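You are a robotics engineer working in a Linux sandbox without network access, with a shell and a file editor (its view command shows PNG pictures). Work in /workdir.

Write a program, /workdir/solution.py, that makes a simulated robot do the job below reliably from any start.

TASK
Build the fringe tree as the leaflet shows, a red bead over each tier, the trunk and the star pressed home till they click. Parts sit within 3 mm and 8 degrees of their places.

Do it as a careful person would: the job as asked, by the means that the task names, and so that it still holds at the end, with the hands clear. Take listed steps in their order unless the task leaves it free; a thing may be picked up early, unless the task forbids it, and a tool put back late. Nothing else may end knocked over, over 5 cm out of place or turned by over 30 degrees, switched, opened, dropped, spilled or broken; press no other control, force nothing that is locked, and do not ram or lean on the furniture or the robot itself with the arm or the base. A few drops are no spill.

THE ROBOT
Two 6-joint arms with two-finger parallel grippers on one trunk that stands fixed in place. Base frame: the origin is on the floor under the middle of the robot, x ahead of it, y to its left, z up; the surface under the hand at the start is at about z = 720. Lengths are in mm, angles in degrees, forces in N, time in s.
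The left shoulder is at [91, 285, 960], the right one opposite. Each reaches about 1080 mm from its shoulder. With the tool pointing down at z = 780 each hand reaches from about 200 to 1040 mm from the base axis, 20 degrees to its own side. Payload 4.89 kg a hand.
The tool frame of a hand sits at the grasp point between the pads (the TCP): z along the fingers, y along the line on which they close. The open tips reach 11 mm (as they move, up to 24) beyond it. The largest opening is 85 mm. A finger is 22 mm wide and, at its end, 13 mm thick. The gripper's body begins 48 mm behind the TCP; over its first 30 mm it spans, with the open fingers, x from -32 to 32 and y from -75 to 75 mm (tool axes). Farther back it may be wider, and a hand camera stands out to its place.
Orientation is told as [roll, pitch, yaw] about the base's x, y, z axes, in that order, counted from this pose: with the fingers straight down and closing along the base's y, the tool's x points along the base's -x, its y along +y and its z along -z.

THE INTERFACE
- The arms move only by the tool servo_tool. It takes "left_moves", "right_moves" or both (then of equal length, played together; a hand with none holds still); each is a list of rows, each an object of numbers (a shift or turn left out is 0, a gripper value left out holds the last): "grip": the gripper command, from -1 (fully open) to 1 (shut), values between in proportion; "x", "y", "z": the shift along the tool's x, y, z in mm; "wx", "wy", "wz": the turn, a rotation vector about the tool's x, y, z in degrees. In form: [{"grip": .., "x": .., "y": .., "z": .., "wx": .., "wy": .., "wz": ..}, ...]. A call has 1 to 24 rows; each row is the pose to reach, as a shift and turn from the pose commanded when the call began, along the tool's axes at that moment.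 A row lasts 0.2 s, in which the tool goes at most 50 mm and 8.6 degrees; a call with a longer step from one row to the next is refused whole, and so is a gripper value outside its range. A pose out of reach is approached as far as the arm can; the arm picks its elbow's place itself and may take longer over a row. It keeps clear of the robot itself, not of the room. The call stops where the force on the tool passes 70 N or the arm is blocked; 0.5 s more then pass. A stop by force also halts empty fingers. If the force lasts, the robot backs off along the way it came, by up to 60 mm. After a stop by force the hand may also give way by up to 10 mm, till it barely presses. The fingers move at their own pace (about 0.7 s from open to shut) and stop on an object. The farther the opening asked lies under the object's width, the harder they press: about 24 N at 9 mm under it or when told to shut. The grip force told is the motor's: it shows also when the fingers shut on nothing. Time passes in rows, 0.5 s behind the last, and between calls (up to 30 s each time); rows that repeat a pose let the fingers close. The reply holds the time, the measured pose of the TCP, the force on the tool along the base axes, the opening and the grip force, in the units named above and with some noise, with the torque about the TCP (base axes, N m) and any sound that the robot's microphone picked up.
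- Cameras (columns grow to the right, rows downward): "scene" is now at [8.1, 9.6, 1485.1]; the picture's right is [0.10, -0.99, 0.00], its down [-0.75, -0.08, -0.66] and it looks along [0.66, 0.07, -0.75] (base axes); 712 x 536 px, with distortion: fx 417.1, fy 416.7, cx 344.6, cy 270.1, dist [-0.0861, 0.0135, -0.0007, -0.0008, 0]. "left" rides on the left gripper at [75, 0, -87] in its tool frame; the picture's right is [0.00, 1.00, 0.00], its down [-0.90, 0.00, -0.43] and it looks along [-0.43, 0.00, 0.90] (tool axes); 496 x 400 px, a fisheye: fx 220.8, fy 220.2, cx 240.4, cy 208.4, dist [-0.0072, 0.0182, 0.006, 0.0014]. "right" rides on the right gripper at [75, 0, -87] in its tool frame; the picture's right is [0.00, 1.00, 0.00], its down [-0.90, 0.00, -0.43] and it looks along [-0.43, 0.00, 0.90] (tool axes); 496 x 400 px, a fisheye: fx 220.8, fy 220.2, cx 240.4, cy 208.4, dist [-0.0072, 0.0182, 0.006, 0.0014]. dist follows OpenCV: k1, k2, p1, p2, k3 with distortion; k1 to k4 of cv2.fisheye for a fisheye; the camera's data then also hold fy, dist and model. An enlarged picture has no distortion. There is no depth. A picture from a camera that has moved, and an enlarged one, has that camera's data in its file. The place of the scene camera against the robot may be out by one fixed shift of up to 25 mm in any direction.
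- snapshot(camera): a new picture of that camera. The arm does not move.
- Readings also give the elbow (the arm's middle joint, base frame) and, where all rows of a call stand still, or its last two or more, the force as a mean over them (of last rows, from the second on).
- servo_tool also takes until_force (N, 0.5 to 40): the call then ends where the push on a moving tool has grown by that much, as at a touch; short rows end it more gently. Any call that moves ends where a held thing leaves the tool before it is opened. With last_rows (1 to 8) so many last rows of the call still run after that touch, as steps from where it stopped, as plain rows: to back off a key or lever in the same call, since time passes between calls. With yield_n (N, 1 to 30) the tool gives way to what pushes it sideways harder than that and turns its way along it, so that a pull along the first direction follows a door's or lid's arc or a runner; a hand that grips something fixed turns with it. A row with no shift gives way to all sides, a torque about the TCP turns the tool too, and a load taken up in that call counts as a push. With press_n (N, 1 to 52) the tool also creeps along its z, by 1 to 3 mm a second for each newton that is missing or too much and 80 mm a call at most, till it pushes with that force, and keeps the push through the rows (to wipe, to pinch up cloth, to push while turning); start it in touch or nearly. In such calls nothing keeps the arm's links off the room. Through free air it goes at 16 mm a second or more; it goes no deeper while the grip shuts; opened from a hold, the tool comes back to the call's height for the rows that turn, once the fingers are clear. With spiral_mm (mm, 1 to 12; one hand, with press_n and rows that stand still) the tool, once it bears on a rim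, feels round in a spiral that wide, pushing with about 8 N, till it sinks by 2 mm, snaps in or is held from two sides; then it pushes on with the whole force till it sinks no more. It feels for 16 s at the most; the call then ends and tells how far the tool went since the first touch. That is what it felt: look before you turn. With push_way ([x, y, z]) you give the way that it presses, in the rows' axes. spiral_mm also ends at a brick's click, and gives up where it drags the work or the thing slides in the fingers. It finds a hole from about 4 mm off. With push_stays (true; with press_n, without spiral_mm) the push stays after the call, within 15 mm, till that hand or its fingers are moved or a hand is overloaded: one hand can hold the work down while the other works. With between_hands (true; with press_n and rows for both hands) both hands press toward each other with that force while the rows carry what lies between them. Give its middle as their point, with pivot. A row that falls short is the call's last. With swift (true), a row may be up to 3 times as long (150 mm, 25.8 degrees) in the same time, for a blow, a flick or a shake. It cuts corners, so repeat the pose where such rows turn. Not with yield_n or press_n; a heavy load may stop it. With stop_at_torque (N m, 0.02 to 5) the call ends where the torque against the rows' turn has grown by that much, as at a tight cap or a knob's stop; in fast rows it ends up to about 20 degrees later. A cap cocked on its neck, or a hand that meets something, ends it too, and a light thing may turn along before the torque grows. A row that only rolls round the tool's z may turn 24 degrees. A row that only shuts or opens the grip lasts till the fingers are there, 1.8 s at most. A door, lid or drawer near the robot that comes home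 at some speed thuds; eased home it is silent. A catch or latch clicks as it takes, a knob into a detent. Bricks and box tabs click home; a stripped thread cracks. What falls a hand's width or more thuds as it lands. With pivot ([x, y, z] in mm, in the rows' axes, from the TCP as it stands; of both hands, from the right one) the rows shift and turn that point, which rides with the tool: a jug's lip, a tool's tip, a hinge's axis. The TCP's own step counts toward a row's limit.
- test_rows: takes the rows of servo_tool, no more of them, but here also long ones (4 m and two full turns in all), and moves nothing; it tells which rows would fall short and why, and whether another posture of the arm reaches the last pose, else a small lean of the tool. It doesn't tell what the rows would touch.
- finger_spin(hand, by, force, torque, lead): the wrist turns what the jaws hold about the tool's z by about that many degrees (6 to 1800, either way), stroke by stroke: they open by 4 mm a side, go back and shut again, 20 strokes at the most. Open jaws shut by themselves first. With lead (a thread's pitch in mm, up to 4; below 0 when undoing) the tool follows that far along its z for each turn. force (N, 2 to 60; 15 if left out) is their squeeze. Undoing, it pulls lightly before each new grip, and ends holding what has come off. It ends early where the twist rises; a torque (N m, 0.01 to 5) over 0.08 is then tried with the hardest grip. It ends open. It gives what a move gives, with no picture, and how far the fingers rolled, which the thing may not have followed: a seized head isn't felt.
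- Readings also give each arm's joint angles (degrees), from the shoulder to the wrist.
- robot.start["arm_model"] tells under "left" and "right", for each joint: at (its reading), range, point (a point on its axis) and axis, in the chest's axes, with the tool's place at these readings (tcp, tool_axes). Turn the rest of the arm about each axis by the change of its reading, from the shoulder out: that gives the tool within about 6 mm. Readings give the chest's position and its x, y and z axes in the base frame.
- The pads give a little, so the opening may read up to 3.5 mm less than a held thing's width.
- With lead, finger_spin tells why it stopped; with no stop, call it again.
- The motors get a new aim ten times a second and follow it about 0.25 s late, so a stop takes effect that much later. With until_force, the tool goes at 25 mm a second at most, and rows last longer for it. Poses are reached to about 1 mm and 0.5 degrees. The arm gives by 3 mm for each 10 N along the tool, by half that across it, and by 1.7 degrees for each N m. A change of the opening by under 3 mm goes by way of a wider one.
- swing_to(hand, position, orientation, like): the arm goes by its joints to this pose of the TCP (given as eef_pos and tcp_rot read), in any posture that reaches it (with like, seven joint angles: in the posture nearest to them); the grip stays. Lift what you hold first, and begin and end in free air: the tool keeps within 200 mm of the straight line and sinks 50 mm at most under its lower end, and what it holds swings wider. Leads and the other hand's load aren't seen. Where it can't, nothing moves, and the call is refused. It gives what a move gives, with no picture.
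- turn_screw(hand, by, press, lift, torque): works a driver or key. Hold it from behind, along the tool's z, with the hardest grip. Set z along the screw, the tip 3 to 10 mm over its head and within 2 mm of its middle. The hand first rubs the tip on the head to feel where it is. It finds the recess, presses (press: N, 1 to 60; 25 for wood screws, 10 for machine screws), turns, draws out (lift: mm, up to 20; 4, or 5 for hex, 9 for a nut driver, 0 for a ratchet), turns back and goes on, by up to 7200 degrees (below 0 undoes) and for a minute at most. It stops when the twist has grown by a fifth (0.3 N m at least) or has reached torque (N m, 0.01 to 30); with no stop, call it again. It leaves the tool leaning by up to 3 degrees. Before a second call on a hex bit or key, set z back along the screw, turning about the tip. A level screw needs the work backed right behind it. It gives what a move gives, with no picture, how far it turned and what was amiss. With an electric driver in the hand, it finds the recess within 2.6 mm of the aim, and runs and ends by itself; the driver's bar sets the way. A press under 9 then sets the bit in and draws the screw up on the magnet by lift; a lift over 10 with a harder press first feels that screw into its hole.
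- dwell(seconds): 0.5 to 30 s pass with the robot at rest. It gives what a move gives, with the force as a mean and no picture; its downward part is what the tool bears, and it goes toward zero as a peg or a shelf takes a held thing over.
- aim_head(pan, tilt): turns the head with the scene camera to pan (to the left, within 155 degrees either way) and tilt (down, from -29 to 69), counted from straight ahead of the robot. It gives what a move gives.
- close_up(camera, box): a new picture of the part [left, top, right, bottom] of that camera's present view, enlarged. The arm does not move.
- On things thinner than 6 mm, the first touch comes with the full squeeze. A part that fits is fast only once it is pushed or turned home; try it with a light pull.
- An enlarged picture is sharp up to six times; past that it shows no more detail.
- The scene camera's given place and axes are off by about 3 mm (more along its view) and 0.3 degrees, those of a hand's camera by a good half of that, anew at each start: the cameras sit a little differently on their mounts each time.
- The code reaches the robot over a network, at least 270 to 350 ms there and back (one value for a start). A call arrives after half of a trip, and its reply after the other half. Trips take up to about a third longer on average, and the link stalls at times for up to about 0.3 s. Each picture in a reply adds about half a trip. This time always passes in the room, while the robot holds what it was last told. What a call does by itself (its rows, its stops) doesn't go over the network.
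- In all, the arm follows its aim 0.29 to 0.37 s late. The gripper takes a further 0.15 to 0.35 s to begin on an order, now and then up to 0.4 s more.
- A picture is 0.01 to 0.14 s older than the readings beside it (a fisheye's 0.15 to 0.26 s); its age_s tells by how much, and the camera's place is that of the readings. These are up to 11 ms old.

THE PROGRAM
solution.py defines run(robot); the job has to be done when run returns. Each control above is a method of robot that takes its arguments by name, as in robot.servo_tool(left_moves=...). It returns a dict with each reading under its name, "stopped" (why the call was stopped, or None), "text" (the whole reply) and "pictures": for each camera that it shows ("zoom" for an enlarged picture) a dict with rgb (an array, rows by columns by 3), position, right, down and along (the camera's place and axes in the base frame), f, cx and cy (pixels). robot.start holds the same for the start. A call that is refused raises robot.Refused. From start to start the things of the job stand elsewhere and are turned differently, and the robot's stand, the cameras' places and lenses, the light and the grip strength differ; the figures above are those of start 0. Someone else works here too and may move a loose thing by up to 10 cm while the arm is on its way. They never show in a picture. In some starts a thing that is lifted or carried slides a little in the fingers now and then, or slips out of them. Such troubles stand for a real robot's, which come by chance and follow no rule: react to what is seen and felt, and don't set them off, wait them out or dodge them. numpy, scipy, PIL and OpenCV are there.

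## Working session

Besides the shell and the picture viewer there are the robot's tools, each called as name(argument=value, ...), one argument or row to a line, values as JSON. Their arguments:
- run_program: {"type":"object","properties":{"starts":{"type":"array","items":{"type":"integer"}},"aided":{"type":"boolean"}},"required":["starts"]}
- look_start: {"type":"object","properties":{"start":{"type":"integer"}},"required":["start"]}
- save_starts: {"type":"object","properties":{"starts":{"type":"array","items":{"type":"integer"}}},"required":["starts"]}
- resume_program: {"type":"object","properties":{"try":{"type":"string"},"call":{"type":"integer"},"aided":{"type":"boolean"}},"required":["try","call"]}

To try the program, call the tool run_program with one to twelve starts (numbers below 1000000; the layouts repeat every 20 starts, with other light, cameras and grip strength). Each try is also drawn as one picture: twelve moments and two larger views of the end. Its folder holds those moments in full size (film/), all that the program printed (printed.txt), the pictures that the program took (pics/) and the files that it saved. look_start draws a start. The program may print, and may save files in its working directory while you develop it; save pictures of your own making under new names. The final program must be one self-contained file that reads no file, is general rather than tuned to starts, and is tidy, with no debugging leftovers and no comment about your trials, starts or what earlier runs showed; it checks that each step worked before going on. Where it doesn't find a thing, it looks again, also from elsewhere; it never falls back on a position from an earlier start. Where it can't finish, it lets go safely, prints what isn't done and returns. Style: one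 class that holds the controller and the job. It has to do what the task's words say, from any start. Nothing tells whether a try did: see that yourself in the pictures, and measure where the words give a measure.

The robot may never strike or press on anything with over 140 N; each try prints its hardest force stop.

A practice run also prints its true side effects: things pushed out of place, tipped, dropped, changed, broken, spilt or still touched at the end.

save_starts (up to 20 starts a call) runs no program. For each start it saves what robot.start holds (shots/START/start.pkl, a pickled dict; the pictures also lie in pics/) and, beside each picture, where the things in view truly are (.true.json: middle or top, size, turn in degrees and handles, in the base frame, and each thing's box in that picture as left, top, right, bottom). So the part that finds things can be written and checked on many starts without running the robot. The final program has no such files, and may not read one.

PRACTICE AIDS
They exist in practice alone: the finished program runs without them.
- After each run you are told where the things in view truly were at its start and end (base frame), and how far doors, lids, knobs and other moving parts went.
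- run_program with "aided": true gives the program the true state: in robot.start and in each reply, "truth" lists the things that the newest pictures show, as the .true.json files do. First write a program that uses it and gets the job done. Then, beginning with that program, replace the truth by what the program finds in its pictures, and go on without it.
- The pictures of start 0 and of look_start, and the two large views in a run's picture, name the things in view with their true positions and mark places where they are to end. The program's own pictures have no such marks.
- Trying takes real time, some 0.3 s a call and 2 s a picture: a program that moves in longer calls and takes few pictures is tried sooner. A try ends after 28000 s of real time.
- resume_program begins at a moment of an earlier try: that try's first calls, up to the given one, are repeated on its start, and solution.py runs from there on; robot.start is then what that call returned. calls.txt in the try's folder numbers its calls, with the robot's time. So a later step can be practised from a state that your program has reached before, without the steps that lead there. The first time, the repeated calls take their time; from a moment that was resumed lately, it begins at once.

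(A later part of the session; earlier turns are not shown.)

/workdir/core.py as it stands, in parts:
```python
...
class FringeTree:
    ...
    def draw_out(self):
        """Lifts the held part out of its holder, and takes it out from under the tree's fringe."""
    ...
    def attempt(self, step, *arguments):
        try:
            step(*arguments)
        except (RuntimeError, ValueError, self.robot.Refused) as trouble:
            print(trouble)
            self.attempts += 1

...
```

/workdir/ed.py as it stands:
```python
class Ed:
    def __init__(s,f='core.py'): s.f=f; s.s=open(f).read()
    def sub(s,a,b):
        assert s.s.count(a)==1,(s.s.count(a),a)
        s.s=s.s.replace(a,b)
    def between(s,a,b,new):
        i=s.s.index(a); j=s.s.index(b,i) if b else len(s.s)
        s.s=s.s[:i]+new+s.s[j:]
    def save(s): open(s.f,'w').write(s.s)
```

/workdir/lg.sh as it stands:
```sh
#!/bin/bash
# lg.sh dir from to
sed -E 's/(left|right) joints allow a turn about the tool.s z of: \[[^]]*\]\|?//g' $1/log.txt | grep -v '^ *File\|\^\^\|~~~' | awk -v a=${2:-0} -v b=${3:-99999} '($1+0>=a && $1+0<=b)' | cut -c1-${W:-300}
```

run_program(
  starts=[2,5,6,7,112,121],
  aided=true,
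)

```text
start 2: the program ran to its end; ended at 1028 s after 416 calls; force stops 0; side effects: none; picture: runs/031_start2/film.png
truly, at the start (base frame, mm): tree stand middle [533.0, 101.0, 743.0], turned 72.0 degrees; largest fringe tier middle [787.0, -120.0, 744.0], turned -97.0 degrees; spacer bead middle [769.0, -16.0, 727.0], turned -29.0 degrees; large fringe tier middle [719.0, 140.0, 742.0], turned 41.0 degrees; spacer bead middle [743.0, 397.0, 727.0], turned 159.0 degrees; medium fringe tier middle [613.0, -143.0, 740.0], turned 132.0 degrees; spacer bead middle [658.0, -40.0, 727.0], turned -145.0 degrees; small fringe tier middle [668.0, 298.0, 738.0], turned -174.0 degrees; spacer bead middle [471.0, 223.0, 727.0], turned 26.0 degrees; smallest fringe tier middle [425.0, -246.0, 736.0], turned -98.0 degrees; spacer bead middle [553.0, 371.0, 727.0], turned 46.0 degrees; tree trunk middle [666.0, -330.0, 832.0], turned -56.0 degrees; wooden star middle [600.0, -376.0, 779.0], turned -56.0 degrees; trunk holder middle [633.0, -353.0, 740.0], turned -56.0 degrees; tree leaflet middle [929.0, 260.0, 853.0], turned -90.0 degrees; blue cord arch middle [665.0, 521.0, 770.0], turned 0.0 degrees
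truly, at the end (base frame, mm): tree stand middle [533.0, 100.0, 743.0], turned 72.0 degrees; largest fringe tier middle [534.0, 101.0, 794.0], turned -97.0 degrees; spacer bead middle [533.0, 100.0, 880.0], turned -31.0 degrees; large fringe tier middle [533.0, 100.0, 823.0], turned -114.0 degrees; spacer bead middle [533.0, 100.0, 933.0], turned 165.0 degrees; medium fringe tier middle [533.0, 100.0, 852.0], turned 132.0 degrees; spacer bead middle [533.0, 100.0, 853.0], turned -147.0 degrees; small fringe tier middle [533.0, 100.0, 881.0], turned 135.0 degrees; spacer bead middle [534.0, 100.0, 826.0], turned 32.0 degrees; smallest fringe tier middle [533.0, 101.0, 910.0], turned -116.0 degrees; spacer bead middle [534.0, 100.0, 907.0], turned 6.0 degrees; tree trunk middle [533.0, 100.0, 848.0], turned -86.0 degrees; wooden star middle [533.0, 100.0, 973.0], turned -90.0 degrees; orange cord arch middle [665.0, 609.0, 798.0], turned 0.0 degrees; green cord arch middle [665.0, 565.0, 784.0], turned 0.0 degrees; blue cord arch middle [665.0, 521.0, 770.0], turned 0.0 degrees
FLIP
FLIP

start 5: the program ran to its end; ended at 1048 s after 427 calls; force stops 0; side effects: none; picture: runs/031_start5/film.png
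truly, at the start (base frame, mm): tree stand middle [563.0, -60.0, 743.0], turned -175.0 degrees; largest fringe tier middle [753.0, -125.0, 744.0], turned 133.0 degrees; spacer bead middle [510.0, 407.0, 727.0], turned 156.0 degrees; large fringe tier middle [690.0, 165.0, 742.0], turned 113.0 degrees; spacer bead middle [582.0, 218.0, 727.0], turned -93.0 degrees; medium fringe tier middle [498.0, -342.0, 740.0], turned 92.0 degrees; spacer bead middle [585.0, 72.0, 727.0], turned -108.0 degrees; small fringe tier middle [742.0, 336.0, 738.0], turned -108.0 degrees; spacer bead middle [671.0, 35.0, 727.0], turned -34.0 degrees; smallest fringe tier middle [626.0, -426.0, 736.0], turned -125.0 degrees; spacer bead middle [593.0, 370.0, 727.0], turned 93.0 degrees; tree trunk middle [709.0, -276.0, 832.0], turned -64.0 degrees; wooden star middle [637.0, -311.0, 779.0], turned -64.0 degrees; trunk holder middle [673.0, -293.0, 740.0], turned -64.0 degrees; tree leaflet middle [929.0, 260.0, 853.0], turned -90.0 degrees
truly, at the end (base frame, mm): tree stand middle [563.0, -60.0, 743.0], turned -175.0 degrees; largest fringe tier middle [564.0, -59.0, 794.0], turned 163.0 degrees; spacer bead middle [563.0, -60.0, 907.0], turned 84.0 degrees; large fringe tier middle [564.0, -60.0, 823.0], turned -28.0 degrees; spacer bead middle [564.0, -60.0, 880.0], turned -92.0 degrees; medium fringe tier middle [564.0, -60.0, 852.0], turned 93.0 degrees; spacer bead middle [563.0, -59.0, 826.0], turned -128.0 degrees; small fringe tier middle [563.0, -60.0, 881.0], turned -147.0 degrees; spacer bead middle [564.0, -59.0, 853.0], turned -34.0 degrees; smallest fringe tier middle [564.0, -59.0, 910.0], turned -24.0 degrees; spacer bead middle [563.0, -60.0, 933.0], turned 39.0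 degrees; tree trunk middle [563.0, -60.0, 848.0], turned -105.0 degrees; wooden star middle [563.0, -60.0, 973.0], turned -90.0 degrees; orange cord arch middle [665.0, 609.0, 798.0], turned 0.0 degrees; green cord arch middle [665.0, 565.0, 784.0], turned 0.0 degrees; blue cord arch middle [665.0, 521.0, 770.0], turned 0.0 degrees
FLIP
FLIP

start 6: the program ran to its end; ended at 891 s after 371 calls; force stops 0; side effects: none; picture: runs/031_start6/film.png
truly, at the start (base frame, mm): tree stand middle [528.0, 10.0, 743.0], turned -81.0 degrees; largest fringe tier middle [721.0, -14.0, 744.0], turned 95.0 degrees; spacer bead middle [487.0, 277.0, 727.0], turned -89.0 degrees; large fringe tier middle [626.0, 214.0, 742.0], turned 137.0 degrees; spacer bead middle [437.0, 292.0, 727.0], turned -179.0 degrees; medium fringe tier middle [480.0, -153.0, 740.0], turned 70.0 degrees; spacer bead middle [464.0, 127.0, 727.0], turned -120.0 degrees; small fringe tier middle [547.0, 397.0, 738.0], turned -134.0 degrees; spacer bead middle [420.0, 413.0, 727.0], turned -72.0 degrees; smallest fringe tier middle [674.0, -138.0, 736.0], turned 90.0 degrees; spacer bead middle [344.0, 62.0, 727.0], turned -53.0 degrees; tree trunk middle [718.0, -288.0, 832.0], turned -124.0 degrees; wooden star middle [652.0, -243.0, 779.0], turned -124.0 degrees; trunk holder middle [685.0, -266.0, 740.0], turned -124.0 degrees; tree leaflet middle [829.0, 310.0, 853.0], turned -90.0 degrees; blue cord arch middle [565.0, 571.0, 770.0], turned 0.0 degrees
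truly, at the end (base frame, mm): tree stand middle [528.0, 10.0, 743.0], turned -81.0 degrees; largest fringe tier middle [527.0, 10.0, 794.0], turned 115.0 degrees; spacer bead middle [528.0, 10.0, 880.0], turned -147.0 degrees; large fringe tier middle [528.0, 11.0, 823.0], turned 97.0 degrees; spacer bead middle [528.0, 11.0, 907.0], turned -126.0 degrees; medium fringe tier middle [528.0, 11.0, 852.0], turned 70.0 degrees; spacer bead middle [528.0, 11.0, 826.0], turned -112.0 degrees; small fringe tier middle [528.0, 11.0, 881.0], turned -174.0 degrees; spacer bead middle [528.0, 11.0, 933.0], turned -12.0 degrees; smallest fringe tier middle [528.0, 10.0, 910.0], turned -83.0 degrees; spacer bead middle [528.0, 11.0, 853.0], turned -53.0 degrees; tree trunk middle [528.0, 10.0, 848.0], turned -114.0 degrees; wooden star middle [528.0, 10.0, 973.0], turned -90.0 degrees; orange cord arch middle [565.0, 659.0, 798.0], turned 0.0 degrees; green cord arch middle [565.0, 615.0, 784.0], turned 0.0 degrees; blue cord arch middle [565.0, 571.0, 770.0], turned 0.0 degrees
there is no free way for the left arm
FLIP

start 7: the program ran to its end; ended at 984 s after 399 calls; force stops 0; side effects: none; picture: runs/031_start7/film.png
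truly, at the start (base frame, mm): tree stand middle [604.0, -30.0, 743.0], turned 173.0 degrees; largest fringe tier middle [850.0, -139.0, 744.0], turned 100.0 degrees; spacer bead middle [702.0, 313.0, 727.0], turned 93.0 degrees; large fringe tier middle [643.0, 185.0, 742.0], turned 160.0 degrees; spacer bead middle [753.0, 271.0, 727.0], turned 4.0 degrees; medium fringe tier middle [570.0, -190.0, 740.0], turned -31.0 degrees; spacer bead middle [465.0, -10.0, 727.0], turned 138.0 degrees; small fringe tier middle [698.0, 402.0, 738.0], turned 107.0 degrees; spacer bead middle [481.0, 114.0, 727.0], turned 10.0 degrees; smallest fringe tier middle [505.0, -323.0, 736.0], turned 32.0 degrees; spacer bead middle [522.0, 163.0, 727.0], turned 146.0 degrees; tree trunk middle [763.0, -342.0, 832.0], turned -102.0 degrees; wooden star middle [685.0, -325.0, 779.0], turned -102.0 degrees; trunk holder middle [724.0, -334.0, 740.0], turned -102.0 degrees
truly, at the end (base frame, mm): tree stand middle [604.0, -30.0, 743.0], turned 173.0 degrees; largest fringe tier middle [604.0, -31.0, 794.0], turned 100.0 degrees; spacer bead middle [603.0, -30.0, 907.0], turned 48.0 degrees; large fringe tier middle [604.0, -30.0, 823.0], turned 140.0 degrees; spacer bead middle [604.0, -31.0, 933.0], turned -27.0 degrees; medium fringe tier middle [604.0, -30.0, 852.0], turned -31.0 degrees; spacer bead middle [604.0, -30.0, 826.0], turned 134.0 degrees; small fringe tier middle [604.0, -30.0, 881.0], turned 77.0 degrees; spacer bead middle [604.0, -30.0, 880.0], turned 29.0 degrees; smallest fringe tier middle [604.0, -31.0, 910.0], turned 122.0 degrees; spacer bead middle [604.0, -30.0, 853.0], turned 146.0 degrees; tree trunk middle [604.0, -30.0, 848.0], turned -92.0 degrees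; wooden star middle [604.0, -30.0, 973.0], turned -90.0 degrees; orange cord arch middle [665.0, 609.0, 798.0], turned 0.0 degrees; green cord arch middle [665.0, 565.0, 784.0], turned 0.0 degrees; blue cord arch middle [665.0, 521.0, 770.0], turned 0.0 degrees
FLIP
FLIP

start 112: the program ran to its end; ended at 981 s after 409 calls; force stops 0; side effects: none; picture: runs/031_start112/film.png
truly, at the start (base frame, mm): tree stand middle [598.0, 110.0, 743.0], turned 6.0 degrees; largest fringe tier middle [581.0, -105.0, 744.0], turned -90.0 degrees; spacer bead middle [732.0, 150.0, 727.0], turned -40.0 degrees; large fringe tier middle [376.0, 375.0, 742.0], turned -33.0 degrees; spacer bead middle [457.0, 129.0, 727.0], turned -43.0 degrees; medium fringe tier middle [303.0, -125.0, 740.0], turned -116.0 degrees; spacer bead middle [449.0, -56.0, 727.0], turned -98.0 degrees; small fringe tier middle [631.0, 353.0, 738.0], turned -118.0 degrees; spacer bead middle [520.0, 337.0, 727.0], turned 67.0 degrees; smallest fringe tier middle [891.0, -133.0, 736.0], turned -45.0 degrees; spacer bead middle [478.0, 180.0, 727.0], turned -99.0 degrees; tree trunk middle [631.0, -243.0, 832.0], turned -81.0 degrees; wooden star middle [552.0, -255.0, 779.0], turned -81.0 degrees; trunk holder middle [592.0, -249.0, 740.0], turned -81.0 degrees; tree leaflet middle [867.0, 348.0, 853.0], turned -89.0 degrees
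truly, at the end (base frame, mm): tree stand middle [597.0, 111.0, 743.0], turned 6.0 degrees; largest fringe tier middle [597.0, 111.0, 794.0], turned -80.0 degrees; spacer bead middle [598.0, 110.0, 880.0], turned 156.0 degrees; large fringe tier middle [597.0, 111.0, 823.0], turned -111.0 degrees; spacer bead middle [597.0, 111.0, 853.0], turned -46.0 degrees; medium fringe tier middle [597.0, 111.0, 852.0], turned -116.0 degrees; spacer bead middle [598.0, 111.0, 907.0], turned -149.0 degrees; small fringe tier middle [597.0, 111.0, 881.0], turned -158.0 degrees; spacer bead middle [597.0, 111.0, 933.0], turned 68.0 degrees; smallest fringe tier middle [597.0, 111.0, 910.0], turned -123.0 degrees; spacer bead middle [597.0, 111.0, 826.0], turned -101.0 degrees; tree trunk middle [597.0, 111.0, 848.0], turned -90.0 degrees; wooden star middle [597.0, 111.0, 973.0], turned -90.0 degrees; orange cord arch middle [615.0, 709.0, 798.0], turned 0.0 degrees; green cord arch middle [615.0, 665.0, 784.0], turned 0.0 degrees; blue cord arch middle [615.0, 621.0, 770.0], turned 0.0 degrees
FLIP
FLIP

start 121: the program ran to its end; ended at 904 s after 386 calls; force stops 0; side effects: none; picture: runs/031_start121/film.png
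truly, at the start (base frame, mm): tree stand middle [582.0, -63.0, 743.0], turned -172.0 degrees; largest fringe tier middle [865.0, -71.0, 744.0], turned 62.0 degrees; spacer bead middle [522.0, 124.0, 727.0], turned -34.0 degrees; large fringe tier middle [618.0, 139.0, 742.0], turned -172.0 degrees; spacer bead middle [465.0, 69.0, 727.0], turned -37.0 degrees; medium fringe tier middle [336.0, -102.0, 740.0], turned -14.0 degrees; spacer bead middle [500.0, 301.0, 727.0], turned -133.0 degrees; small fringe tier middle [682.0, 301.0, 738.0], turned -172.0 degrees; spacer bead middle [483.0, 200.0, 727.0], turned -14.0 degrees; smallest fringe tier middle [473.0, -219.0, 736.0], turned 21.0 degrees; spacer bead middle [462.0, 135.0, 727.0], turned 65.0 degrees; tree trunk middle [656.0, -308.0, 832.0], turned -97.0 degrees; wooden star middle [576.0, -298.0, 779.0], turned -97.0 degrees; trunk holder middle [616.0, -303.0, 740.0], turned -97.0 degrees; tree leaflet middle [879.0, 260.0, 853.0], turned -90.0 degrees; blue cord arch middle [615.0, 521.0, 770.0], turned 0.0 degrees
truly, at the end (base frame, mm): tree stand middle [582.0, -63.0, 743.0], turned -172.0 degrees; largest fringe tier middle [581.0, -63.0, 794.0], turned 62.0 degrees; spacer bead middle [582.0, -62.0, 853.0], turned -33.0 degrees; large fringe tier middle [581.0, -63.0, 823.0], turned 103.0 degrees; spacer bead middle [582.0, -63.0, 826.0], turned -36.0 degrees; medium fringe tier middle [581.0, -63.0, 852.0], turned -16.0 degrees; spacer bead middle [582.0, -63.0, 933.0], turned -54.0 degrees; small fringe tier middle [581.0, -63.0, 881.0], turned 156.0 degrees; spacer bead middle [581.0, -63.0, 907.0], turned -14.0 degrees; smallest fringe tier middle [582.0, -63.0, 910.0], turned 47.0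 degrees; spacer bead middle [582.0, -63.0, 880.0], turned 154.0 degrees; tree trunk middle [582.0, -63.0, 848.0], turned -110.0 degrees; wooden star middle [582.0, -63.0, 973.0], turned -90.0 degrees; orange cord arch middle [615.0, 609.0, 798.0], turned 0.0 degrees; green cord arch middle [615.0, 565.0, 784.0], turned 0.0 degrees; blue cord arch middle [615.0, 521.0, 770.0], turned 0.0 degrees
FLIP
FLIP
```

```bash
cd /workdir && grep -c "turn_over" runs/031*/log.txt; W=160 ./lg.sh runs/031_start6 | grep -B6 -A8 "no free way" | grep -v things; awk 'length>120' core.py; python -m pyflakes core.py 2>&1 | head; grep -h "take_hub\|heard" runs/031_start112/log.txt | cut -c1-200 | head -20; ls runs/031_start112/film
```

```text
runs/031_start112/log.txt:1
runs/031_start121/log.txt:1
runs/031_start2/log.txt:2
runs/031_start5/log.txt:2
runs/031_start6/log.txt:1
runs/031_start7/log.txt:2
 122  273.2    FIT 98 locate large tier [625.5, 214.8, 752.8] moved [-0.5, -3.2, -0.0] turn [-0.0, -0.0, -0.0] share 0.99 ERR [-0.5, 0.8, 0.8] tilt 0/0
 123  275.9      servo l 5  [615.6, 220.2, 801.7] F [0.1, 0.6, -0.7] w 43.6 0.1 
 124  275.9    FIT 99 locate large tier [626.0, 214.8, 752.8] moved [0.4, 0.3, 0.0] turn [-0.0, 0.0, 0.0] share 0.96 ERR [-0.0, 0.8, 0.8] tilt 0/0
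 125  279.1      servo l 7 {'until_force': 5} [616.9, 220.2, 780.0] F [0.1, -0.5, 1.7] w 43.6 0.1 
 126  281.3      servo l 1  [616.8, 220.2, 780.0] F [0.1, -0.1, 0.1] w 25.1 20.9 
 126  281.3   held [-14.0, -0.1, 25.6] tilt 0.0
 126  281.3   !! mount large tier RuntimeError('there is no free way for the left arm')
 126  281.3  mount large tier
 127  289.0     servo l 15  [487.9, 117.6, 1034.6] F [0.6, -0.7, -1.2] w 25.1 21.1 
 128  289.0   inspect
 128  289.0    FIT 100 inspect large tier [491.7, 107.2, 1007.5] moved [0.4, -0.1, 0.0] turn [-0.0, 0.6, 0.0] share 0.85 ERR [-0.3, 0.3, 1.5] tilt 0/0
 128  289.0   held [-13.7, 0.0, 25.9] tilt 0.5
 129  289.0   FIT 101 find_tip trunk [527.0, 11.1, 742.8] moved [-0.6, 0.0, -0.0] turn [-0.0, 0.0, 0.0] share 1.00 ERR [-1.0, 1.1, 0.8] tilt 0/0
 130  293.6     servo l 11  [524.1, 22.6, 982.8] F [0.5, 0.0, -0.5] w 25.1 20.8 
 131  295.1     servo l 2  [524.0, 22.0, 984.9] F [-0.7, -0.3, 0.1] w 25.1 21.0 
python3.13: No module named pyflakes
  81  190.4       servo r 11 {'until_force': 7} [599.6, 99.2, 835.5] F [0.8, 0.7, 0.5] w 7.9 32.9 heard: snap|TOUCH 11
 164  412.4    take_hub
 167  421.5     FIT 115 take_hub large tier [435.7, 115.0, 966.3] moved [-2.2, -0.4, 0.4] turn [-0.1, 0.6, 1.1] share 0.90 ERR [-0.4, -2.6, 0.9] tilt 90/89
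 169  425.4     FIT 116 take_hub large tier [436.5, 116.4, 965.2] moved [0.2, -0.6, 1.9] turn [1.3, -0.3, -0.5] share 0.75 ERR [0.7, 0.3, 0.3] tilt 89/89
 405  968.1       servo r 5 {'until_force': 7} [597.4, 99.3, 988.4] F [-0.1, -1.3, 1.5] w 11.8 33.2 heard: snap|TOUCH 5
00_0s.png
01_52s.png
02_88s.png
03_156s.png
04_217s.png
05_338s.png
06_444s.png
07_625s.png
08_716s.png
09_821s.png
10_884s.png
11_981s.png
```

View /workdir/runs/031_start112/film.png

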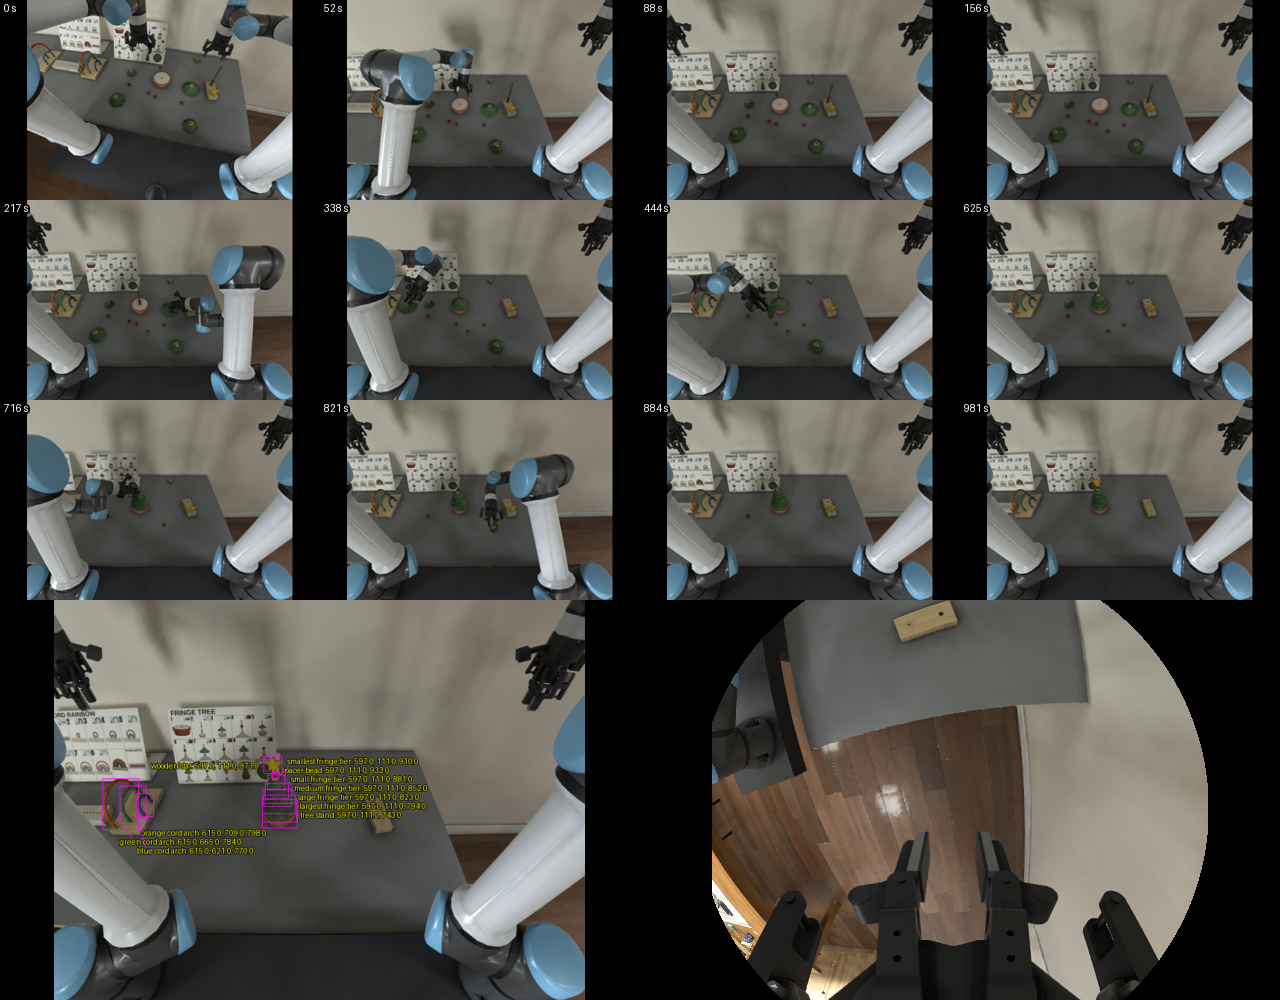

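```bash
cd /workdir && cat > e9.py <<'EOF'
from ed import Ed
e=Ed()
e.sub("""        for release in (self.put_back, self.let_go):
""","""        if self.held_aside:
            self.attempt(self.step_back)
        for release in (self.put_back, self.let_go):
""")
e.sub("""    def draw_out(self):""","""    def draw_out(self):""")
e.save()
EOF
python e9.py && cat > unused.py <<'EOF'
import ast,re,sys
s=open('core.py').read(); t=ast.parse(s)
names=set()
for n in ast.walk(t):
    if isinstance(n,ast.FunctionDef): names.add(n.name)
    if isinstance(n,ast.Name) and isinstance(n.ctx,ast.Store) and n.id.isupper(): names.add(n.id)
    if isinstance(n,ast.Attribute) and isinstance(n.ctx,ast.Store): names.add(n.attr)
print('once:',[n for n in names if len(re.findall(r'\b%s\b'%n,s))<2])
for f in ast.walk(t):
    if isinstance(f,ast.FunctionDef):
        st={n.id for n in ast.walk(f) if isinstance(n,ast.Name) and isinstance(n.ctx,ast.Store)}|{a.arg for a in f.args.args}
        ld={n.id for n in ast.walk(f) if isinstance(n,ast.Name) and isinstance(n.ctx,ast.Load)}
        u=st-ld-{'_','self'}
        if u: print(f.name,u)
EOF
python unused.py; awk 'length>120' core.py; cp core.py core_v11.py; cp core.py solution.py; python -c "import solution"
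```

```text
once: ['__init__', 'run']
```

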